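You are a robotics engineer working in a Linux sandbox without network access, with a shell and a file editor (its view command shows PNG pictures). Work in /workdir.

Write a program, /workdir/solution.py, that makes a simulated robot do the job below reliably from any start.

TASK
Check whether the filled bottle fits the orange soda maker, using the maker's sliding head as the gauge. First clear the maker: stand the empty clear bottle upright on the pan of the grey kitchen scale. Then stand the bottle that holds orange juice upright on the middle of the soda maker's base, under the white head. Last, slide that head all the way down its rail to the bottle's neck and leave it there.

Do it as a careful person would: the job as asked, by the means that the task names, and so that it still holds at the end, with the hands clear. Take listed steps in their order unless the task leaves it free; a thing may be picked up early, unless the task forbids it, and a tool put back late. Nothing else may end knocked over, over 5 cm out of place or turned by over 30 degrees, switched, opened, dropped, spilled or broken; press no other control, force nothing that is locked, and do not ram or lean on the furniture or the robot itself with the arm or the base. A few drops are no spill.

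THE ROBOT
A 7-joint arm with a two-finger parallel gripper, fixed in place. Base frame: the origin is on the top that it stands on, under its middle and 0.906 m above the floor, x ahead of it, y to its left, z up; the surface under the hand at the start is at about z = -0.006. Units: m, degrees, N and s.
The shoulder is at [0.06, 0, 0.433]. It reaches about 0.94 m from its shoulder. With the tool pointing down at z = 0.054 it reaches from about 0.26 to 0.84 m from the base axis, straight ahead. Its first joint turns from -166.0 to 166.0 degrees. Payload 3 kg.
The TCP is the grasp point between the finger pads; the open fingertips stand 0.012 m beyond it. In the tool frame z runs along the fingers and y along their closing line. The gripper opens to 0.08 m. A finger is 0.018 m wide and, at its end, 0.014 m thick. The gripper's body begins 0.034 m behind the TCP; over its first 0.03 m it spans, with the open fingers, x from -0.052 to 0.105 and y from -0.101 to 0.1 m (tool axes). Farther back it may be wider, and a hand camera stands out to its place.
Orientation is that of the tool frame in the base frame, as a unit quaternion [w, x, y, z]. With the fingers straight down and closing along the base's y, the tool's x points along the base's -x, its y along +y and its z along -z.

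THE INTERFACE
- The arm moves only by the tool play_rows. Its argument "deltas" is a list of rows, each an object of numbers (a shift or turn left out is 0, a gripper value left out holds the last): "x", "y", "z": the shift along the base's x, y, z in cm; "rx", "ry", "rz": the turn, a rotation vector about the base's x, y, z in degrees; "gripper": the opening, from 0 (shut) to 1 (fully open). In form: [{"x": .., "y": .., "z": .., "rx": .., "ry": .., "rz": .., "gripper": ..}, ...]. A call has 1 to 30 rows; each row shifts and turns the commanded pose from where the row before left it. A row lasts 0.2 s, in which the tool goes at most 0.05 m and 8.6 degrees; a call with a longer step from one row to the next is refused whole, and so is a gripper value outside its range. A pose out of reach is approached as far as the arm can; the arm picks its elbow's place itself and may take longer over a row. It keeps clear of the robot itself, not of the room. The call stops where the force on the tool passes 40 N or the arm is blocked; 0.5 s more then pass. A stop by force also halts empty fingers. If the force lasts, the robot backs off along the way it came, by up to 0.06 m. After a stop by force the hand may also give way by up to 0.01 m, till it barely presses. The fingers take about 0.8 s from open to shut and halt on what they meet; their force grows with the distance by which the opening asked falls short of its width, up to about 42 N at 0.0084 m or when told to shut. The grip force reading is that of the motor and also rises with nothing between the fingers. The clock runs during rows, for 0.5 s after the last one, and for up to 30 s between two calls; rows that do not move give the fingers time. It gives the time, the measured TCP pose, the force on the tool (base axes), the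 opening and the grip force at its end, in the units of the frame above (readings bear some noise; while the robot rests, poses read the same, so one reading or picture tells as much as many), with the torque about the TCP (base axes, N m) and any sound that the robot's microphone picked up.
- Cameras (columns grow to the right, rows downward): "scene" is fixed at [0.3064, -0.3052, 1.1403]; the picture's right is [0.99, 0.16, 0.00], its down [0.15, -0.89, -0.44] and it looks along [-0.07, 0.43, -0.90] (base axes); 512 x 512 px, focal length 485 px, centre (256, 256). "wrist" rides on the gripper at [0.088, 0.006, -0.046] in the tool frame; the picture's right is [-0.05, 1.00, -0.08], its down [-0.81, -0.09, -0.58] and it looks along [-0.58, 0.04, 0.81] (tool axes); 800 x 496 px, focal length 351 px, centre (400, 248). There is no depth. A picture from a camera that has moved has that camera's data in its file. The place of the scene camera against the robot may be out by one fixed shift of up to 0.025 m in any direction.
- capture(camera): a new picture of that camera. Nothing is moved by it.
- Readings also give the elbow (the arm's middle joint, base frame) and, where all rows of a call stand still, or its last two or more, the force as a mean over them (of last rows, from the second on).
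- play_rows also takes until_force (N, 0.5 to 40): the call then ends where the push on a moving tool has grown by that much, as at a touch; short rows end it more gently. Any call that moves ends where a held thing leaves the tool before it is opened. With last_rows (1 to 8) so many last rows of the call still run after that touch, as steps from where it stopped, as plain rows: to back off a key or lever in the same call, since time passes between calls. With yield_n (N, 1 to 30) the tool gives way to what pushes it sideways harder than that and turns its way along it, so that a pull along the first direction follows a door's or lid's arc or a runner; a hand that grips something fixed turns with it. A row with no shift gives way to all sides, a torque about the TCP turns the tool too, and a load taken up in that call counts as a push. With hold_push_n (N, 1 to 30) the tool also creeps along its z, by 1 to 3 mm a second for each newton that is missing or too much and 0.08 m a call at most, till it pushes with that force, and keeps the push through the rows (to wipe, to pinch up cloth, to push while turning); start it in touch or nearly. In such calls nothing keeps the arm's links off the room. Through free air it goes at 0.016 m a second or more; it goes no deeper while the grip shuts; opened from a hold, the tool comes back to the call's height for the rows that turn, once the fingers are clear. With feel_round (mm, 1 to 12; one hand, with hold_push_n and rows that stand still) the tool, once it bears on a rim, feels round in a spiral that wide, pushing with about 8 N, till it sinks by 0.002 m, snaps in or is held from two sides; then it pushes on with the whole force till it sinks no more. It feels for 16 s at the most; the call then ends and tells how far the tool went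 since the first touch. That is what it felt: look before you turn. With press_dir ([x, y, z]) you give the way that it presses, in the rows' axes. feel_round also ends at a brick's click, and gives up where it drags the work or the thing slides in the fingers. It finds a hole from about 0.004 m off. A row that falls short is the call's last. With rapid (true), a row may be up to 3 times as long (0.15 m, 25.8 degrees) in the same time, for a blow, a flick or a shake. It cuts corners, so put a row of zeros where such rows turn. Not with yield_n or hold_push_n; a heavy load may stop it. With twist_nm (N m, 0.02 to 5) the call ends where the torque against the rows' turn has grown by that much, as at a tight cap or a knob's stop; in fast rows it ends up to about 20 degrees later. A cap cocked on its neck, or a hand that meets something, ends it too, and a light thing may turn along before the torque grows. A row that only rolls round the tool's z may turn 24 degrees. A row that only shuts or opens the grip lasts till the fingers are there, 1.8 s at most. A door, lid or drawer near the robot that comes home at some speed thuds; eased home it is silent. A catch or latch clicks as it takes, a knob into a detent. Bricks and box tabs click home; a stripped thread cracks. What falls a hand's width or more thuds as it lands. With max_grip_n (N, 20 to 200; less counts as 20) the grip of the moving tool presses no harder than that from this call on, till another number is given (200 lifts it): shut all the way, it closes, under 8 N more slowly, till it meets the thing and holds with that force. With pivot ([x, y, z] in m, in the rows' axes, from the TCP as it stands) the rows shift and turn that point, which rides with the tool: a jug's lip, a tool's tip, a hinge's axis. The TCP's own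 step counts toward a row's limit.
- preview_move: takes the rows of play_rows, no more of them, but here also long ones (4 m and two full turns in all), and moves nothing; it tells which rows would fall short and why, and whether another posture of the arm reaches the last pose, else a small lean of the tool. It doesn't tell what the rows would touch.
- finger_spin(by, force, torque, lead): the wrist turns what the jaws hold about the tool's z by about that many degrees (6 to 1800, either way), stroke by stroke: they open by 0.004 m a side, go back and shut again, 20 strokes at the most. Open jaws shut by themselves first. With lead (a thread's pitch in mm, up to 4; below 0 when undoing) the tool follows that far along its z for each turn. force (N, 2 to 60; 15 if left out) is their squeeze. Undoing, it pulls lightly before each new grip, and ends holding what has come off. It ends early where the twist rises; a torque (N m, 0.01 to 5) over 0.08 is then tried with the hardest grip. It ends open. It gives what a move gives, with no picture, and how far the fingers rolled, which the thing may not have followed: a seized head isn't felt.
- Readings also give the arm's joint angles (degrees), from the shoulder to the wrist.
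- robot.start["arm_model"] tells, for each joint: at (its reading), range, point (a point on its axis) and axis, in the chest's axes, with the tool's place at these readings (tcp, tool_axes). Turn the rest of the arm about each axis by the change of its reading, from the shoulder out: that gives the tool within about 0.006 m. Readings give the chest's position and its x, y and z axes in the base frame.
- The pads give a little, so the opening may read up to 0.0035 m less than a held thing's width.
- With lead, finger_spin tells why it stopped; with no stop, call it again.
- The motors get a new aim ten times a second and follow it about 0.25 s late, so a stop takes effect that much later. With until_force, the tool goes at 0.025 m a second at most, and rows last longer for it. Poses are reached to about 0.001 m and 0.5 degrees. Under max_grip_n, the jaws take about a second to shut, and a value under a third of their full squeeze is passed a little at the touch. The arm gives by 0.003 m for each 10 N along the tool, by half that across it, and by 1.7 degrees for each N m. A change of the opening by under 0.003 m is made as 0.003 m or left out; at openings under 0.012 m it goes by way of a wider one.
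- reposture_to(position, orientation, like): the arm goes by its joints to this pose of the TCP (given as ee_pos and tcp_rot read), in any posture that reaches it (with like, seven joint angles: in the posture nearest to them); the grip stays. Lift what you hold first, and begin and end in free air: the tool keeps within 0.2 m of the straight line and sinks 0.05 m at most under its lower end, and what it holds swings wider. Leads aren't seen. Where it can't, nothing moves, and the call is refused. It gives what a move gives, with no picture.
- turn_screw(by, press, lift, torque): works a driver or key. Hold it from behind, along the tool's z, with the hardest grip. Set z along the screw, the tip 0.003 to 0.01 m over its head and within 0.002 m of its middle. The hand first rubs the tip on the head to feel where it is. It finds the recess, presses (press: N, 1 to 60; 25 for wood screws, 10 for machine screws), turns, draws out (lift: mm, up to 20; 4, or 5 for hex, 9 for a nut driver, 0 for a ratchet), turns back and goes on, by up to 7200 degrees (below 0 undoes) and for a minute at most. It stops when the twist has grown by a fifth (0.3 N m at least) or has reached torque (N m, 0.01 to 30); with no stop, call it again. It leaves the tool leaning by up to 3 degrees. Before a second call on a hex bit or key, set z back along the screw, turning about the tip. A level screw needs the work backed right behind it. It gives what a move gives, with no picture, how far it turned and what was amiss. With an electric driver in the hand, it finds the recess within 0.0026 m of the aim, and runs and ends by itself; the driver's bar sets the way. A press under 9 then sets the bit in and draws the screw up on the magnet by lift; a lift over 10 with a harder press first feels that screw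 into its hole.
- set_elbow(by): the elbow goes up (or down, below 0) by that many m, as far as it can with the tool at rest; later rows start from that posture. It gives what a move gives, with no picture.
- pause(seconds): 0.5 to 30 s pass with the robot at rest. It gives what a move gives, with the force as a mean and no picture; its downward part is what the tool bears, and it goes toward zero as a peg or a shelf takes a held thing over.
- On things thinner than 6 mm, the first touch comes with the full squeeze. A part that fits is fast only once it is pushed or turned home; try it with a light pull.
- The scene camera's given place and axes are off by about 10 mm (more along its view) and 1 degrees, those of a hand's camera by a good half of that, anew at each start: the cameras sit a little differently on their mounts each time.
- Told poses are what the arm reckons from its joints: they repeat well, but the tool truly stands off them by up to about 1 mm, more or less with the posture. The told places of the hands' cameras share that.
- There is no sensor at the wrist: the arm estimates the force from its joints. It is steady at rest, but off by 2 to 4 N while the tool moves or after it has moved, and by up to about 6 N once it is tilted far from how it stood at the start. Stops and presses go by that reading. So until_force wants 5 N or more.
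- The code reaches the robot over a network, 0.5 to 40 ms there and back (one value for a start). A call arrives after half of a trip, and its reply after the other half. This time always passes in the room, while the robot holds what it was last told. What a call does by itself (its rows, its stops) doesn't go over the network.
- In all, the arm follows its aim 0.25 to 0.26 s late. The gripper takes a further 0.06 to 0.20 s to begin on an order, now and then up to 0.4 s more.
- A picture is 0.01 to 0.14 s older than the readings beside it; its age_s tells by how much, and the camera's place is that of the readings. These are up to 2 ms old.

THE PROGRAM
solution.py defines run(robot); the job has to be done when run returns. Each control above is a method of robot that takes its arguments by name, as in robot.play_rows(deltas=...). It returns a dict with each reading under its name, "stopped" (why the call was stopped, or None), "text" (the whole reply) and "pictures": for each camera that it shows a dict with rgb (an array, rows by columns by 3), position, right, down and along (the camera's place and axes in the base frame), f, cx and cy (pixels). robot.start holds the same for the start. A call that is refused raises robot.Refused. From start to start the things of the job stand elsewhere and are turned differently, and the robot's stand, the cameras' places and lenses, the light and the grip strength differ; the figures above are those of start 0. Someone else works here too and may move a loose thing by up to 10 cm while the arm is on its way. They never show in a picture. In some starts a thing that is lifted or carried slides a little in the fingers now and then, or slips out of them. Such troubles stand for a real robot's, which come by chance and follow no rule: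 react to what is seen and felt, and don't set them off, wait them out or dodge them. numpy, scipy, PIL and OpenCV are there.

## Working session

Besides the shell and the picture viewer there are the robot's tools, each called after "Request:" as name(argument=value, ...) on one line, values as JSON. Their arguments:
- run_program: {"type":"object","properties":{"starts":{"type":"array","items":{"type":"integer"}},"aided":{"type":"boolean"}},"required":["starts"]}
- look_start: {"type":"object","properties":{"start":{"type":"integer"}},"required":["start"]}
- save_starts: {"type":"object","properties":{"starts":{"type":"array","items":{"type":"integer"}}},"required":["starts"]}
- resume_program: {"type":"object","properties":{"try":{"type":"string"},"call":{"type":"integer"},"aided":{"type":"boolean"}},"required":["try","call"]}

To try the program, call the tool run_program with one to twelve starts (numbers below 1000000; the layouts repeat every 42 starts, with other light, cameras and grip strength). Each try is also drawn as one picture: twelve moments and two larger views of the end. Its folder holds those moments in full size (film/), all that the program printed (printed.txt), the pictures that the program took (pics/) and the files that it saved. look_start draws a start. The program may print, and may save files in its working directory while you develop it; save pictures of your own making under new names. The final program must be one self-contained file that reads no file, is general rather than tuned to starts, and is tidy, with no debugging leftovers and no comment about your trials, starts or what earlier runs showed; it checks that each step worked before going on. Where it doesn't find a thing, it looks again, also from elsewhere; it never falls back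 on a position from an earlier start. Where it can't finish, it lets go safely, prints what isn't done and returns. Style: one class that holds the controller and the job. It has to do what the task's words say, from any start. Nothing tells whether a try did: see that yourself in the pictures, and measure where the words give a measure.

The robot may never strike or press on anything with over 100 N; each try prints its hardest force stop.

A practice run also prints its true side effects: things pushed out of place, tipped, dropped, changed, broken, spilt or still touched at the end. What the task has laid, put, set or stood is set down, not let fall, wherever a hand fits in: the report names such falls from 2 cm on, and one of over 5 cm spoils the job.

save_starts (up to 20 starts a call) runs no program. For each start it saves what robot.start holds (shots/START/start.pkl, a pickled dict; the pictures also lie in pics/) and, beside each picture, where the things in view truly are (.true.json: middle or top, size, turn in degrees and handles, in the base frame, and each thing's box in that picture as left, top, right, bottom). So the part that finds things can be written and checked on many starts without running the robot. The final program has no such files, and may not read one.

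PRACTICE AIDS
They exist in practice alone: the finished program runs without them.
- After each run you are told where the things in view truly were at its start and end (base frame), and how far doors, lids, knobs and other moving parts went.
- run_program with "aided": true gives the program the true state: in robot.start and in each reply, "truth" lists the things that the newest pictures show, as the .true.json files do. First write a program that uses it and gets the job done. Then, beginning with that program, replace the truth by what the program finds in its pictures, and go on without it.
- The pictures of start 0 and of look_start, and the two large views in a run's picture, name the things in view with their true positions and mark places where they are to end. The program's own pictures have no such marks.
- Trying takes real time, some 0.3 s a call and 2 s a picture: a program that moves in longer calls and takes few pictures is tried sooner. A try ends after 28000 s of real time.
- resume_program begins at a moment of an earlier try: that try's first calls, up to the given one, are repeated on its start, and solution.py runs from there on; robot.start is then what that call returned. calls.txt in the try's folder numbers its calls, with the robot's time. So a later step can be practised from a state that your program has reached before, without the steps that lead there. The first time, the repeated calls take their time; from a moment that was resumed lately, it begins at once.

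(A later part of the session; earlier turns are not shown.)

Request:
run_program(starts=[77712,77713,77714,77715,77716,77717,77731,77732,77734,77737,77739,77741], aided=false)

```text
start 77712: the program ran to its end; ended at 271 s after 166 calls; force stops 0; side effects: none; picture: runs/042_start77712/film.png
truly, at the start (base frame, m): soda bottle middle [0.49, 0.352, 0.117], turned -80.0 degrees; kitchen scale pan top [0.264, -0.216, 0.016], turned -83.0 degrees; soda bottle middle [0.348, 0.33, 0.101], turned -163.0 degrees; soda maker base top [0.49, 0.352, 0.014], turned -80.0 degrees; soda maker head middle [0.511, 0.356, 0.315], slid to 0.0004 (shut 0.0, open 0.075); stand mixer head middle [0.479, 0.589, 0.283], turned to -0.0 degrees (shut 0.0, open 50.0); stand mixer speed dial middle [0.552, 0.514, 0.286], turned to 0.0 degrees (shut 0.0, open 120.0); soda maker gas button middle [0.613, 0.374, 0.361], slid to -0.0 (shut 0.0, open 0.003); stand mixer beater middle [0.398, 0.59, 0.129], turned to 0.0 degrees (shut 0.0, open 180.0); mixer bowl middle [0.398, 0.572, 0.113], turned -91.0 degrees
truly, at the end (base frame, m): soda bottle middle [0.264, -0.216, 0.119], turned 146.0 degrees; kitchen scale pan top [0.264, -0.216, 0.016], turned -83.0 degrees; soda bottle middle [0.488, 0.349, 0.117], turned -165.0 degrees; soda maker head middle [0.511, 0.356, 0.24], slid to 0.075 (shut 0.0, open 0.075); citrus press lever middle [0.545, 0.161, 0.31], turned to 59.9 degrees (shut -8.0, open 70.0); kitchen window sash middle [0.742, -0.061, 0.482], slid to -0.0 (shut 0.0, open 0.305); churn crank middle [0.578, -0.061, 0.202], turned to -0.0 degrees (shut 0.0, open 360.0)
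truly, parts that move: soda maker head slides from 0 (shut) to 75 (open) mm: 0.4 at the start, 0.4 to 75 on the way, 75 at the end; stand mixer head turns from 0 (shut) to 50 (open) degrees: -0 at the start, -0 to -0 on the way, -0 at the end; stand mixer speed dial turns from 0 (shut) to 120 (open) degrees: 0 at the start, 0 to 0 on the way, 0 at the end; soda maker gas button slides from 0 (shut) to 3 (open) mm: -0 at the start, -0 to -0 on the way, -0 at the end; stand mixer beater turns from 0 (shut) to 180 (open) degrees: 0 at the start, 0 to 0 on the way, 0 at the end; citrus press lever turns from -8 (shut) to 70 (open) degrees: 59.9 at the start, 59.9 to 59.9 on the way, 59.9 at the end; kitchen window sash slides from 0 (shut) to 305 (open) mm: -0 at the start, -0 to -0 on the way, -0 at the end; churn crank turns from 0 (shut) to 360 (open) degrees: -0 at the start, -0 to -0 on the way, -0 at the end
Done: the juice bottle fits the soda maker.

start 77713: the program ran to its end; ended at 261 s after 160 calls; force stops 0; side effects: none; picture: runs/042_start77713/film.png
truly, at the start (base frame, m): soda bottle middle [0.51, 0.252, 0.113], turned -101.0 degrees; kitchen scale pan top [0.258, -0.322, 0.012], turned -87.0 degrees; soda bottle middle [0.367, 0.094, 0.097], turned 72.0 degrees; soda maker base top [0.51, 0.252, 0.01], turned -101.0 degrees; soda maker head middle [0.531, 0.247, 0.311], slid to 0.0008 (shut 0.0, open 0.075); citrus press lever middle [0.572, 0.06, 0.307], turned to 59.9 degrees (shut -8.0, open 70.0); kitchen window sash middle [0.76, -0.177, 0.479], slid to -0.0 (shut 0.0, open 0.305); soda maker gas button middle [0.633, 0.228, 0.357], slid to -0.0 (shut 0.0, open 0.003); churn crank middle [0.59, -0.142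, 0.199], turned to -0.0 degrees (shut 0.0, open 360.0); soda maker middle [0.564, 0.241, 0.174], turned -101.0 degrees
truly, at the end (base frame, m): soda bottle middle [0.256, -0.32, 0.115], turned 130.0 degrees; kitchen scale pan top [0.258, -0.322, 0.012], turned -87.0 degrees; soda bottle middle [0.51, 0.254, 0.113], turned 114.0 degrees; soda maker head middle [0.531, 0.247, 0.237], slid to 0.075 (shut 0.0, open 0.075); citrus press lever middle [0.572, 0.06, 0.307], turned to 59.9 degrees (shut -8.0, open 70.0); soda maker gas button middle [0.633, 0.228, 0.357], slid to -0.0 (shut 0.0, open 0.003); kitchen window sash middle [0.76, -0.177, 0.479], slid to -0.0 (shut 0.0, open 0.305); churn crank middle [0.59, -0.142, 0.199], turned to -0.0 degrees (shut 0.0, open 360.0)
truly, parts that move: soda maker head slides from 0 (shut) to 75 (open) mm: 0.8 at the start, 0.8 to 75 on the way, 75 at the end; citrus press lever turns from -8 (shut) to 70 (open) degrees: 59.9 at the start, 59.9 to 59.9 on the way, 59.9 at the end; kitchen window sash slides from 0 (shut) to 305 (open) mm: -0 at the start, -0 to -0 on the way, -0 at the end; soda maker gas button slides from 0 (shut) to 3 (open) mm: -0 at the start, -0 to -0 on the way, -0 at the end; churn crank turns from 0 (shut) to 360 (open) degrees: -0 at the start, -0 to -0 on the way, -0 at the end; stand mixer head turns from 0 (shut) to 50 (open) degrees: -0 at the start, -0 to -0 on the way, -0 at the end; stand mixer speed dial turns from 0 (shut) to 120 (open) degrees: 0 at the start, 0 to 0 on the way, 0 at the end; pepper mill crank turns from 0 (shut) to 360 (open) degrees: -0 at the start, -0 to -0 on the way, -0 at the end
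Done: the juice bottle fits the soda maker.

start 77714: the program ran to its end; ended at 262 s after 161 calls; force stops 0; side effects: none; picture: runs/042_start77714/film.png
truly, at the start (base frame, m): soda bottle middle [0.423, 0.431, 0.114], turned -89.0 degrees; kitchen scale pan top [0.265, -0.137, 0.013], turned -98.0 degrees; soda bottle middle [0.274, 0.428, 0.098], turned 12.0 degrees; soda maker base top [0.423, 0.431, 0.011], turned -89.0 degrees; soda maker head middle [0.445, 0.432, 0.312], slid to 0.0004 (shut 0.0, open 0.075); soda maker gas button middle [0.548, 0.433, 0.357], slid to -0.0 (shut 0.0, open 0.003); citrus press lever middle [0.516, 0.254, 0.307], turned to 59.9 degrees (shut -8.0, open 70.0)
truly, at the end (base frame, m): soda bottle middle [0.264, -0.137, 0.116], turned 117.0 degrees; kitchen scale pan top [0.265, -0.137, 0.013], turned -98.0 degrees; soda bottle middle [0.423, 0.43, 0.114], turned 6.0 degrees; soda maker base top [0.423, 0.431, 0.011], turned -89.0 degrees; soda maker head middle [0.445, 0.432, 0.237], slid to 0.075 (shut 0.0, open 0.075); kitchen window sash middle [0.727, 0.037, 0.479], slid to -0.0 (shut 0.0, open 0.305); citrus press lever middle [0.516, 0.254, 0.307], turned to 59.9 degrees (shut -8.0, open 70.0); churn crank middle [0.595, 0.013, 0.199], turned to -0.0 degrees (shut 0.0, open 360.0); pepper mill crank middle [0.554, -0.16, 0.149], turned to -0.0 degrees (shut 0.0, open 360.0)
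truly, parts that move: soda maker head slides from 0 (shut) to 75 (open) mm: 0.4 at the start, 0.4 to 75 on the way, 75 at the end; soda maker gas button slides from 0 (shut) to 3 (open) mm: -0 at the start, -0 to -0 on the way, -0 at the end; citrus press lever turns from -8 (shut) to 70 (open) degrees: 59.9 at the start, 59.9 to 59.9 on the way, 59.9 at the end; stand mixer speed dial turns from 0 (shut) to 120 (open) degrees: 0 at the start, 0 to 0 on the way, 0 at the end; stand mixer head turns from 0 (shut) to 50 (open) degrees: -0 at the start, -0 to -0 on the way, -0 at the end; kitchen window sash slides from 0 (shut) to 305 (open) mm: -0 at the start, -0 to -0 on the way, -0 at the end; churn crank turns from 0 (shut) to 360 (open) degrees: -0 at the start, -0 to -0 on the way, -0 at the end; pepper mill crank turns from 0 (shut) to 360 (open) degrees: -0 at the start, -0 to -0 on the way, -0 at the end
Done: the juice bottle fits the soda maker.

start 77715: the program ran to its end; ended at 214 s after 132 calls; force stops 0; side effects: none; picture: runs/042_start77715/film.png
truly, at the start (base frame, m): soda bottle middle [0.602, -0.088, 0.11], turned -136.0 degrees; kitchen scale pan top [0.038, -0.308, 0.009], turned -150.0 degrees; soda bottle middle [0.404, -0.111, 0.094], turned 79.0 degrees; soda maker base top [0.602, -0.088, 0.007], turned -136.0 degrees; soda maker head middle [0.617, -0.103, 0.308], slid to 0.0004 (shut 0.0, open 0.075); stand mixer head middle [0.766, 0.058, 0.277], turned to -0.0 degrees (shut 0.0, open 50.0); stand mixer speed dial middle [0.76, -0.046, 0.279], turned to 0.0 degrees (shut 0.0, open 120.0); soda maker gas button middle [0.689, -0.177, 0.354], slid to -0.0 (shut 0.0, open 0.003)
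truly, at the end (base frame, m): soda bottle middle [0.041, -0.308, 0.112], turned 84.0 degrees; soda bottle middle [0.602, -0.086, 0.11], turned 119.0 degrees; soda maker head middle [0.617, -0.103, 0.234], slid to 0.075 (shut 0.0, open 0.075); soda maker gas button middle [0.689, -0.177, 0.354], slid to -0.0 (shut 0.0, open 0.003); citrus press lever middle [0.504, -0.274, 0.303], turned to 59.9 degrees (shut -8.0, open 70.0); stand mixer speed dial middle [0.76, -0.046, 0.279], turned to 0.0 degrees (shut 0.0, open 120.0); stand mixer head middle [0.766, 0.058, 0.277], turned to -0.0 degrees (shut 0.0, open 50.0)
truly, parts that move: soda maker head slides from 0 (shut) to 75 (open) mm: 0.4 at the start, 0.4 to 75 on the way, 75 at the end; stand mixer head turns from 0 (shut) to 50 (open) degrees: -0 at the start, -0 to -0 on the way, -0 at the end; stand mixer speed dial turns from 0 (shut) to 120 (open) degrees: 0 at the start, 0 to 0 on the way, 0 at the end; soda maker gas button slides from 0 (shut) to 3 (open) mm: -0 at the start, -0 to -0 on the way, -0 at the end; citrus press lever turns from -8 (shut) to 70 (open) degrees: 59.9 at the start, 59.9 to 59.9 on the way, 59.9 at the end; churn crank turns from 0 (shut) to 360 (open) degrees: -0 at the start, -0 to -0 on the way, -0 at the end; kitchen window sash slides from 0 (shut) to 305 (open) mm: -0 at the start, -0 to -0 on the way, -0 at the end; pepper mill crank turns from 0 (shut) to 360 (open) degrees: -0 at the start, -0 to -0 on the way, -0 at the end
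Done: the juice bottle fits the soda maker.

start 77716: the program ran to its end; ended at 253 s after 155 calls; force stops 0; side effects: none; picture: runs/042_start77716/film.png
truly, at the start (base frame, m): soda bottle middle [0.499, 0.349, 0.112], turned -83.0 degrees; kitchen scale pan top [0.288, -0.211, 0.011], turned -98.0 degrees; soda bottle middle [0.351, 0.277, 0.096], turned -25.0 degrees; soda maker head middle [0.52, 0.351, 0.31], slid to 0.0004 (shut 0.0, open 0.075); citrus press lever middle [0.566, 0.167, 0.305], turned to 59.9 degrees (shut -8.0, open 70.0); kitchen window sash middle [0.759, -0.065, 0.477], slid to -0.0 (shut 0.0, open 0.305); churn crank middle [0.641, -0.057, 0.197], turned to -0.0 degrees (shut 0.0, open 360.0); soda maker gas button middle [0.623, 0.364, 0.356], slid to -0.0 (shut 0.0, open 0.003)
truly, at the end (base frame, m): soda bottle middle [0.286, -0.21, 0.114], turned 156.0 degrees; kitchen scale pan top [0.288, -0.211, 0.011], turned -98.0 degrees; soda bottle middle [0.498, 0.349, 0.112], turned 2.0 degrees; soda maker head middle [0.52, 0.351, 0.235], slid to 0.075 (shut 0.0, open 0.075); citrus press lever middle [0.566, 0.167, 0.305], turned to 59.9 degrees (shut -8.0, open 70.0); kitchen window sash middle [0.759, -0.065, 0.477], slid to -0.0 (shut 0.0, open 0.305); churn crank middle [0.641, -0.057, 0.197], turned to -0.0 degrees (shut 0.0, open 360.0)
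truly, parts that move: soda maker head slides from 0 (shut) to 75 (open) mm: 0.4 at the start, 0.4 to 75 on the way, 75 at the end; citrus press lever turns from -8 (shut) to 70 (open) degrees: 59.9 at the start, 59.9 to 59.9 on the way, 59.9 at the end; kitchen window sash slides from 0 (shut) to 305 (open) mm: -0 at the start, -0 to -0 on the way, -0 at the end; churn crank turns from 0 (shut) to 360 (open) degrees: -0 at the start, -0 to -0 on the way, -0 at the end; soda maker gas button slides from 0 (shut) to 3 (open) mm: -0 at the start, -0 to -0 on the way, -0 at the end; stand mixer head turns from 0 (shut) to 50 (open) degrees: -0 at the start, -0 to -0 on the way, -0 at the end; pepper mill crank turns from 0 (shut) to 360 (open) degrees: -0 at the start, -0 to -0 on the way, -0 at the end; stand mixer speed dial turns from 0 (shut) to 120 (open) degrees: 0 at the start, 0 to 0 on the way, 0 at the end
Done: the juice bottle fits the soda maker.

start 77717: the program ran to its end; ended at 255 s after 154 calls; force stops 0; side effects: none; picture: runs/042_start77717/film.png
truly, at the start (base frame, m): soda bottle middle [0.599, -0.042, 0.112], turned -125.0 degrees; kitchen scale pan top [0.064, -0.3, 0.011], turned -138.0 degrees; soda bottle middle [0.421, -0.04, 0.096], turned 98.0 degrees; soda maker base top [0.599, -0.042, 0.009], turned -125.0 degrees; soda maker head middle [0.616, -0.054, 0.31], slid to 0.0004 (shut 0.0, open 0.075)
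truly, at the end (base frame, m): soda bottle middle [0.069, -0.295, 0.114], turned 105.0 degrees; kitchen scale pan top [0.064, -0.3, 0.011], turned -138.0 degrees; soda bottle middle [0.598, -0.037, 0.112], turned 137.0 degrees; soda maker head middle [0.616, -0.054, 0.235], slid to 0.075 (shut 0.0, open 0.075); citrus press lever middle [0.533, -0.215, 0.305], turned to 59.9 degrees (shut -8.0, open 70.0); soda maker gas button middle [0.701, -0.114, 0.355], slid to -0.0 (shut 0.0, open 0.003); stand mixer speed dial middle [0.761, 0.04, 0.281], turned to 0.0 degrees (shut 0.0, open 120.0); stand mixer head middle [0.756, 0.144, 0.278], turned to -0.0 degrees (shut 0.0, open 50.0)
truly, parts that move: soda maker head slides from 0 (shut) to 75 (open) mm: 0.4 at the start, 0.4 to 75 on the way, 75 at the end; soda maker gas button slides from 0 (shut) to 3 (open) mm: -0 at the start, -0 to -0 on the way, -0 at the end; stand mixer head turns from 0 (shut) to 50 (open) degrees: -0 at the start, -0 to -0 on the way, -0 at the end; citrus press lever turns from -8 (shut) to 70 (open) degrees: 59.9 at the start, 59.9 to 59.9 on the way, 59.9 at the end; stand mixer speed dial turns from 0 (shut) to 120 (open) degrees: 0 at the start, 0 to 0 on the way, 0 at the end; kitchen window sash slides from 0 (shut) to 305 (open) mm: -0 at the start, -0 to -0 on the way, -0 at the end; churn crank turns from 0 (shut) to 360 (open) degrees: -0 at the start, -0 to -0 on the way, -0 at the end; pepper mill crank turns from 0 (shut) to 360 (open) degrees: -0 at the start, -0 to -0 on the way, -0 at the end
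Done: the juice bottle fits the soda maker.

start 77731: the program ran to its end; ended at 261 s after 162 calls; force stops 1, the hardest at 40 N; side effects: none; picture: runs/042_start77731/film.png
truly, at the start (base frame, m): soda bottle middle [0.516, 0.291, 0.115], turned -81.0 degrees; kitchen scale pan top [0.255, -0.295, 0.014], turned -109.0 degrees; soda bottle middle [0.388, 0.248, 0.099], turned -69.0 degrees; soda maker base top [0.516, 0.291, 0.012], turned -81.0 degrees; soda maker head middle [0.537, 0.294, 0.312], slid to 0.0008 (shut 0.0, open 0.075); soda maker gas button middle [0.64, 0.31, 0.358], slid to -0.0 (shut 0.0, open 0.003); citrus press lever middle [0.563, 0.121, 0.308], turned to 59.9 degrees (shut -8.0, open 70.0); stand mixer speed dial middle [0.564, 0.464, 0.284], turned to 0.0 degrees (shut 0.0, open 120.0); stand mixer head middle [0.491, 0.538, 0.281], turned to -0.0 degrees (shut 0.0, open 50.0)
truly, at the end (base frame, m): soda bottle middle [0.254, -0.294, 0.117], turned 154.0 degrees; kitchen scale pan top [0.255, -0.295, 0.014], turned -109.0 degrees; soda bottle middle [0.516, 0.291, 0.115], turned -58.0 degrees; soda maker head middle [0.537, 0.294, 0.238], slid to 0.075 (shut 0.0, open 0.075); citrus press lever middle [0.563, 0.121, 0.308], turned to 59.9 degrees (shut -8.0, open 70.0); kitchen window sash middle [0.756, -0.112, 0.48], slid to -0.0 (shut 0.0, open 0.305); churn crank middle [0.583, -0.087, 0.2], turned to -0.0 degrees (shut 0.0, open 360.0); soda maker gas button middle [0.64, 0.31, 0.358], slid to -0.0 (shut 0.0, open 0.003)
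truly, parts that move: soda maker head slides from 0 (shut) to 75 (open) mm: 0.8 at the start, 0.8 to 75 on the way, 75 at the end; soda maker gas button slides from 0 (shut) to 3 (open) mm: -0 at the start, -0 to -0 on the way, -0 at the end; citrus press lever turns from -8 (shut) to 70 (open) degrees: 59.9 at the start, 59.9 to 59.9 on the way, 59.9 at the end; stand mixer speed dial turns from 0 (shut) to 120 (open) degrees: 0 at the start, 0 to 0 on the way, 0 at the end; stand mixer head turns from 0 (shut) to 50 (open) degrees: -0 at the start, -0 to -0 on the way, -0 at the end; kitchen window sash slides from 0 (shut) to 305 (open) mm: -0 at the start, -0 to -0 on the way, -0 at the end; churn crank turns from 0 (shut) to 360 (open) degrees: -0 at the start, -0 to -0 on the way, -0 at the end; pepper mill crank turns from 0 (shut) to 360 (open) degrees: -0 at the start, -0 to -0 on the way, -0 at the end
Done: the juice bottle fits the soda maker.

start 77732: the program ran to its end; ended at 384 s after 232 calls; force stops 0; side effects: none; picture: runs/042_start77732/film.png
truly, at the start (base frame, m): soda bottle middle [0.511, 0.355, 0.112], turned -94.0 degrees; kitchen scale pan top [0.27, -0.201, 0.011], turned -104.0 degrees; soda bottle middle [0.379, 0.308, 0.096], turned -95.0 degrees; soda maker base top [0.511, 0.355, 0.009], turned -94.0 degrees; soda maker head middle [0.532, 0.353, 0.31], slid to 0.0004 (shut 0.0, open 0.075); soda maker gas button middle [0.635, 0.345, 0.356], slid to -0.0 (shut 0.0, open 0.003); citrus press lever middle [0.561, 0.144, 0.305], turned to 59.9 degrees (shut -8.0, open 70.0)
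truly, at the end (base frame, m): soda bottle middle [0.27, -0.202, 0.114], turned 115.0 degrees; kitchen scale pan top [0.27, -0.201, 0.011], turned -104.0 degrees; soda bottle middle [0.512, 0.354, 0.112], turned -79.0 degrees; soda maker head middle [0.532, 0.353, 0.236], slid to 0.075 (shut 0.0, open 0.075); citrus press lever middle [0.561, 0.144, 0.305], turned to 59.9 degrees (shut -8.0, open 70.0); kitchen window sash middle [0.756, -0.09, 0.477], slid to -0.0 (shut 0.0, open 0.305); churn crank middle [0.535, -0.074, 0.198], turned to -0.0 degrees (shut 0.0, open 360.0); soda maker gas button middle [0.635, 0.345, 0.356], slid to -0.0 (shut 0.0, open 0.003)
truly, parts that move: soda maker head slides from 0 (shut) to 75 (open) mm: 0.4 at the start, 0.4 to 75 on the way, 75 at the end; soda maker gas button slides from 0 (shut) to 3 (open) mm: -0 at the start, -0 to -0 on the way, -0 at the end; citrus press lever turns from -8 (shut) to 70 (open) degrees: 59.9 at the start, 59.9 to 59.9 on the way, 59.9 at the end; churn crank turns from 0 (shut) to 360 (open) degrees: -0 at the start, -0 to -0 on the way, -0 at the end; kitchen window sash slides from 0 (shut) to 305 (open) mm: -0 at the start, -0 to -0 on the way, -0 at the end; pepper mill crank turns from 0 (shut) to 360 (open) degrees: -0 at the start, -0 to -0 on the way, -0 at the end; stand mixer speed dial turns from 0 (shut) to 120 (open) degrees: 0 at the start, 0 to 0 on the way, 0 at the end; stand mixer head turns from 0 (shut) to 50 (open) degrees: -0 at the start, -0 to -0 on the way, -0 at the end
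Done: the juice bottle fits the soda maker.

start 77734: the program ran to its end; ended at 215 s after 133 calls; force stops 0; side effects: none; picture: runs/042_start77734/film.png
truly, at the start (base frame, m): soda bottle middle [0.123, 0.532, 0.116], turned -38.0 degrees; kitchen scale pan top [0.437, -0.011, 0.015], turned -46.0 degrees; soda bottle middle [0.206, 0.33, 0.1], turned 30.0 degrees; soda maker base top [0.123, 0.532, 0.013], turned -38.0 degrees; soda maker head middle [0.136, 0.549, 0.314], slid to 0.0004 (shut 0.0, open 0.075); kitchen window sash middle [0.62, 0.477, 0.481], slid to -0.0 (shut 0.0, open 0.305); citrus press lever middle [0.326, 0.459, 0.309], turned to 59.9 degrees (shut -8.0, open 70.0); churn crank middle [0.46, 0.261, 0.201], turned to -0.0 degrees (shut 0.0, open 360.0); pepper mill crank middle [0.641, 0.216, 0.151], turned to -0.0 degrees (shut 0.0, open 360.0)
truly, at the end (base frame, m): soda bottle middle [0.438, -0.009, 0.118], turned -163.0 degrees; kitchen scale pan top [0.437, -0.011, 0.015], turned -46.0 degrees; soda bottle middle [0.123, 0.531, 0.116], turned 95.0 degrees; soda maker head middle [0.136, 0.549, 0.239], slid to 0.075 (shut 0.0, open 0.075); churn crank middle [0.46, 0.261, 0.201], turned to -0.0 degrees (shut 0.0, open 360.0)
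truly, parts that move: soda maker head slides from 0 (shut) to 75 (open) mm: 0.4 at the start, 0.4 to 75 on the way, 75 at the end; kitchen window sash slides from 0 (shut) to 305 (open) mm: -0 at the start, -0 to -0 on the way, -0 at the end; citrus press lever turns from -8 (shut) to 70 (open) degrees: 59.9 at the start, 59.9 to 59.9 on the way, 59.9 at the end; churn crank turns from 0 (shut) to 360 (open) degrees: -0 at the start, -0 to -0 on the way, -0 at the end; pepper mill crank turns from 0 (shut) to 360 (open) degrees: -0 at the start, -0 to -0 on the way, -0 at the end; soda maker gas button slides from 0 (shut) to 3 (open) mm: -0 at the start, -0 to -0 on the way, -0 at the end; stand mixer head turns from 0 (shut) to 50 (open) degrees: -0 at the start, -0 to -0 on the way, -0 at the end; stand mixer speed dial turns from 0 (shut) to 120 (open) degrees: 0 at the start, 0 to 0 on the way, 0 at the end
Done: the juice bottle fits the soda maker.

start 77737: the program ran to its end; ended at 254 s after 151 calls; force stops 0; side effects: none; picture: runs/042_start77737/film.png
truly, at the start (base frame, m): soda bottle middle [0.46, 0.384, 0.116], turned -91.0 degrees; kitchen scale pan top [0.22, -0.209, 0.015], turned -84.0 degrees; soda bottle middle [0.307, 0.271, 0.1], turned -9.0 degrees; soda maker head middle [0.482, 0.383, 0.314], slid to 0.0004 (shut 0.0, open 0.075); citrus press lever middle [0.525, 0.186, 0.309], turned to 59.9 degrees (shut -8.0, open 70.0); kitchen window sash middle [0.716, -0.048, 0.481], slid to -0.0 (shut 0.0, open 0.305); churn crank middle [0.589, -0.034, 0.202], turned to -0.0 degrees (shut 0.0, open 360.0); soda maker gas button middle [0.585, 0.381, 0.36], slid to -0.0 (shut 0.0, open 0.003)
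truly, at the end (base frame, m): soda bottle middle [0.22, -0.21, 0.118], turned 124.0 degrees; soda bottle middle [0.456, 0.384, 0.116], turned 17.0 degrees; soda maker head middle [0.482, 0.383, 0.24], slid to 0.075 (shut 0.0, open 0.075); kitchen window sash middle [0.716, -0.048, 0.481], slid to -0.0 (shut 0.0, open 0.305); citrus press lever middle [0.525, 0.186, 0.309], turned to 59.9 degrees (shut -8.0, open 70.0); churn crank middle [0.589, -0.034, 0.202], turned to -0.0 degrees (shut 0.0, open 360.0)
truly, parts that move: soda maker head slides from 0 (shut) to 75 (open) mm: 0.4 at the start, 0.4 to 75 on the way, 75 at the end; citrus press lever turns from -8 (shut) to 70 (open) degrees: 59.9 at the start, 59.9 to 59.9 on the way, 59.9 at the end; kitchen window sash slides from 0 (shut) to 305 (open) mm: -0 at the start, -0 to -0 on the way, -0 at the end; churn crank turns from 0 (shut) to 360 (open) degrees: -0 at the start, -0 to -0 on the way, -0 at the end; soda maker gas button slides from 0 (shut) to 3 (open) mm: -0 at the start, -0 to -0 on the way, -0 at the end; stand mixer speed dial turns from 0 (shut) to 120 (open) degrees: 0 at the start, 0 to 0 on the way, 0 at the end; stand mixer head turns from 0 (shut) to 50 (open) degrees: -0 at the start, -0 to -0 on the way, -0 at the end; pepper mill crank turns from 0 (shut) to 360 (open) degrees: -0 at the start, -0 to -0 on the way, -0 at the end
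Done: the juice bottle fits the soda maker.

start 77739: the program ran to its end; ended at 294 s after 176 calls; force stops 0; side effects: none; picture: runs/042_start77739/film.png
truly, at the start (base frame, m): soda bottle middle [0.148, 0.611, 0.117], turned -50.0 degrees; kitchen scale pan top [0.359, 0.004, 0.016], turned -64.0 degrees; soda bottle middle [0.196, 0.375, 0.101], turned -158.0 degrees; soda maker base top [0.148, 0.611, 0.014], turned -50.0 degrees; soda maker head middle [0.164, 0.625, 0.315], slid to 0.0004 (shut 0.0, open 0.075); soda maker gas button middle [0.244, 0.692, 0.36], slid to -0.0 (shut 0.0, open 0.003); stand mixer head middle [-0.01, 0.776, 0.283], turned to -0.0 degrees (shut 0.0, open 50.0); stand mixer speed dial middle [0.094, 0.769, 0.286], turned to 0.0 degrees (shut 0.0, open 120.0); citrus press lever middle [0.318, 0.51, 0.31], turned to 59.9 degrees (shut -8.0, open 70.0)
truly, at the end (base frame, m): soda bottle middle [0.358, 0.007, 0.119], turned 175.0 degrees; kitchen scale pan top [0.359, 0.004, 0.016], turned -64.0 degrees; soda bottle middle [0.145, 0.611, 0.117], turned -133.0 degrees; soda maker head middle [0.164, 0.625, 0.24], slid to 0.075 (shut 0.0, open 0.075)
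truly, parts that move: soda maker head slides from 0 (shut) to 75 (open) mm: 0.4 at the start, 0.4 to 75 on the way, 75 at the end; soda maker gas button slides from 0 (shut) to 3 (open) mm: -0 at the start, -0 to -0 on the way, -0 at the end; stand mixer head turns from 0 (shut) to 50 (open) degrees: -0 at the start, -0 to -0 on the way, -0 at the end; stand mixer speed dial turns from 0 (shut) to 120 (open) degrees: 0 at the start, 0 to 0 on the way, 0 at the end; citrus press lever turns from -8 (shut) to 70 (open) degrees: 59.9 at the start, 59.9 to 59.9 on the way, 59.9 at the end; churn crank turns from 0 (shut) to 360 (open) degrees: -0 at the start, -0 to -0 on the way, -0 at the end; kitchen window sash slides from 0 (shut) to 305 (open) mm: -0 at the start, -0 to -0 on the way, -0 at the end; pepper mill crank turns from 0 (shut) to 360 (open) degrees: -0 at the start, -0 to -0 on the way, -0 at the end
Done: the juice bottle fits the soda maker.

start 77741: the program ran to its end; ended at 210 s after 132 calls; force stops 1, the hardest at 40 N; side effects: none; picture: runs/042_start77741/film.png
truly, at the start (base frame, m): soda bottle middle [0.498, 0.325, 0.116], turned -88.0 degrees; kitchen scale pan top [0.273, -0.268, 0.015], turned -87.0 degrees; soda bottle middle [0.365, 0.174, 0.1], turned 67.0 degrees; soda maker base top [0.498, 0.325, 0.013], turned -88.0 degrees; soda maker head middle [0.52, 0.326, 0.314], slid to 0.0004 (shut 0.0, open 0.075); soda maker gas button middle [0.623, 0.331, 0.36], slid to -0.0 (shut 0.0, open 0.003); citrus press lever middle [0.561, 0.132, 0.309], turned to 59.9 degrees (shut -8.0, open 70.0); stand mixer speed dial middle [0.574, 0.471, 0.285], turned to 0.0 degrees (shut 0.0, open 120.0);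 stand mixer head middle [0.5, 0.544, 0.282], turned to -0.0 degrees (shut 0.0, open 50.0); soda maker middle [0.553, 0.328, 0.177], turned -88.0 degrees
truly, at the end (base frame, m): soda bottle middle [0.273, -0.267, 0.118], turned 152.0 degrees; soda bottle middle [0.498, 0.329, 0.116], turned 107.0 degrees; soda maker head middle [0.52, 0.326, 0.239], slid to 0.075 (shut 0.0, open 0.075); citrus press lever middle [0.561, 0.132, 0.309], turned to 59.9 degrees (shut -8.0, open 70.0); kitchen window sash middle [0.772, -0.102, 0.481], slid to -0.0 (shut 0.0, open 0.305); churn crank middle [0.584, -0.081, 0.201], turned to -0.0 degrees (shut 0.0, open 360.0); soda maker gas button middle [0.623, 0.331, 0.36], slid to -0.0 (shut 0.0, open 0.003)
truly, parts that move: soda maker head slides from 0 (shut) to 75 (open) mm: 0.4 at the start, 0.4 to 75 on the way, 75 at the end; soda maker gas button slides from 0 (shut) to 3 (open) mm: -0 at the start, -0 to -0 on the way, -0 at the end; citrus press lever turns from -8 (shut) to 70 (open) degrees: 59.9 at the start, 59.9 to 59.9 on the way, 59.9 at the end; stand mixer speed dial turns from 0 (shut) to 120 (open) degrees: 0 at the start, 0 to 0 on the way, 0 at the end; stand mixer head turns from 0 (shut) to 50 (open) degrees: -0 at the start, -0 to -0 on the way, -0 at the end; churn crank turns from 0 (shut) to 360 (open) degrees: -0 at the start, -0 to -0 on the way, -0 at the end; kitchen window sash slides from 0 (shut) to 305 (open) mm: -0 at the start, -0 to -0 on the way, -0 at the end; pepper mill crank turns from 0 (shut) to 360 (open) degrees: -0 at the start, -0 to -0 on the way, -0 at the end
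Done: the juice bottle fits the soda maker.
```

```bash
cd /workdir; python - <<'EOF'
import glob,re
for d in sorted(glob.glob('runs/042_*')):
    s=''.join({'reposture_to':'r','play_rows':'P','pause':'','capture':'c'}[l.split()[-1]] for l in open(d+'/calls.txt') if l.split() and l.split()[-1] in('reposture_to','play_rows','pause','capture'))
    s=re.sub('r+','r',s); s=re.sub('(rc){2,}',' ',s)
    print(d[5:].ljust(14),s)
EOF
cmp solution.py runs/042_start77741/solution.py && echo final-in-place; grep -c "^class " solution.py; grep -n -i "truth\|open(\|pickle" solution.py
```

```text
042_start77712  rPPcPPcrPPPP rPPcPPcrPPPP rPPcPPcrcPPPPP rPPPPP r
042_start77713  rPPcPPcrPPPP rPPcPPcPPPPP rPPcPPcrcPPPPPP rPPPPP r
042_start77714  rPPcPPcrPPPP rPPcPPcrPPPP rPPcPPcrcPPPPP rPPPPP r
042_start77715  rPPcPPcrPPPP rPPcPPcrcPPPPP rPPPPP r
042_start77716  rPPcPPcrPPPP rPPcPPcrPPPP rPPcPPcrcPPPPP rPPPPP r
042_start77717  rPPcPPPPPP rPPcPPcrPPPP rPPcPPcrcPPPPP rPPPPP r
042_start77731  rPPcPPcrPPPP rPPcPPcrPPPP rPPcPPcrcPPPPP rPPPPP r
042_start77732  rPPcPPcrPPPP rPPcPPcPPPPP rPPcPPPPPP rPPcPPcrPPPP rPPcPPcrPP rPPcPPcrcPPPPP rPPPPP r
042_start77734  rPPcPPcrPPPP rPPcPPcrcPPPPP rPPPPP r
042_start77737  rPPcPPPPPP rPPcPPcrPPPP rPPcPPcrcPPPPP rPPPPP r
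042_start77739  rPPcPPcrPPPP rPPcPPcPPPPP rPPcPPcrPP rPPcPPcrcPPPPP rPPPPP r
042_start77741  rPPcPPcrPPPP rPPcPPcrcPPPPP rPPPPP r
final-in-place
1
```

View /workdir/runs/042_start77732/film.png

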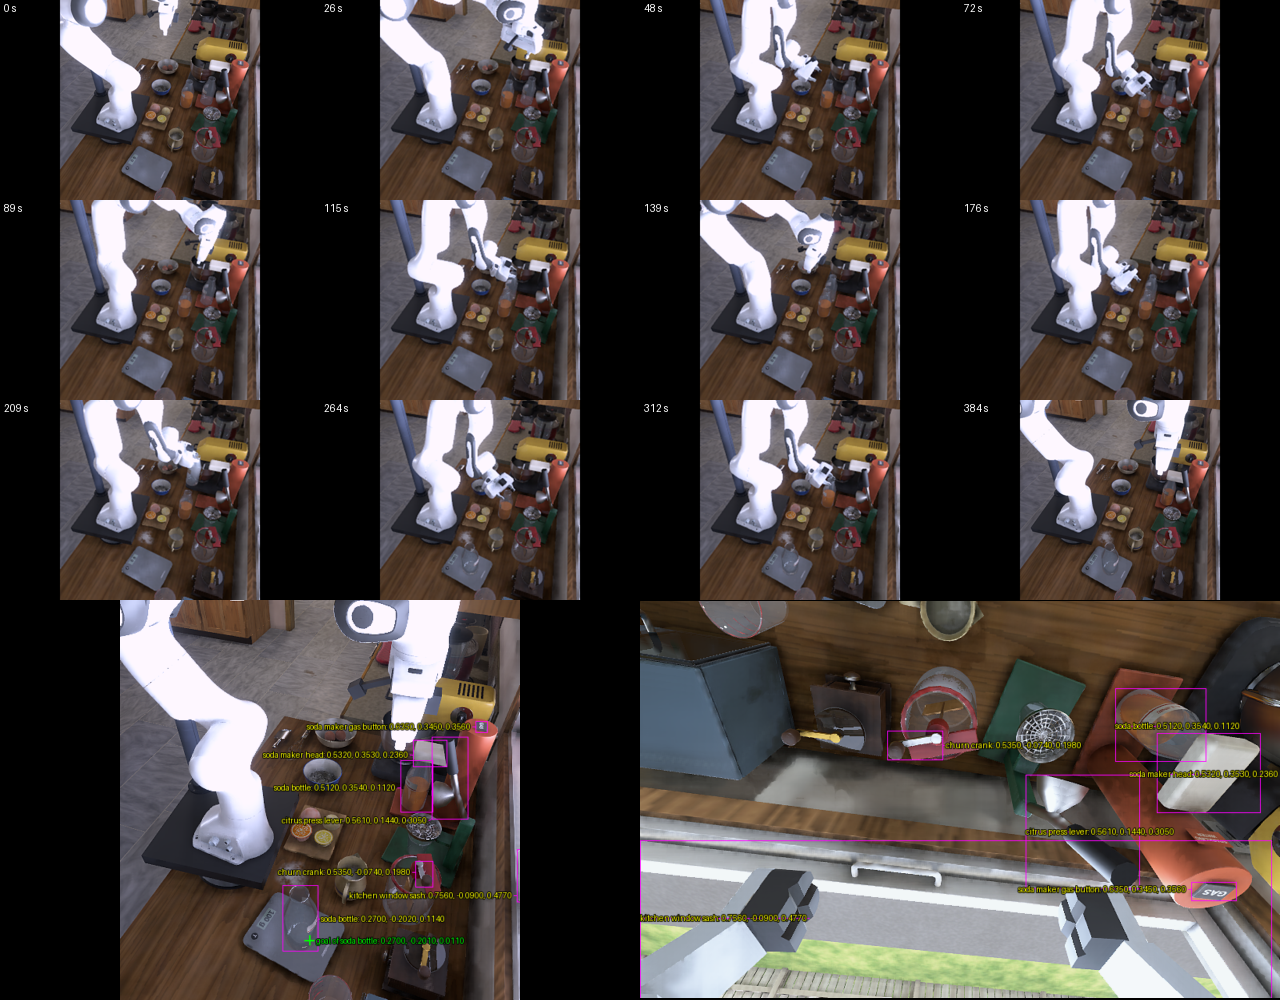

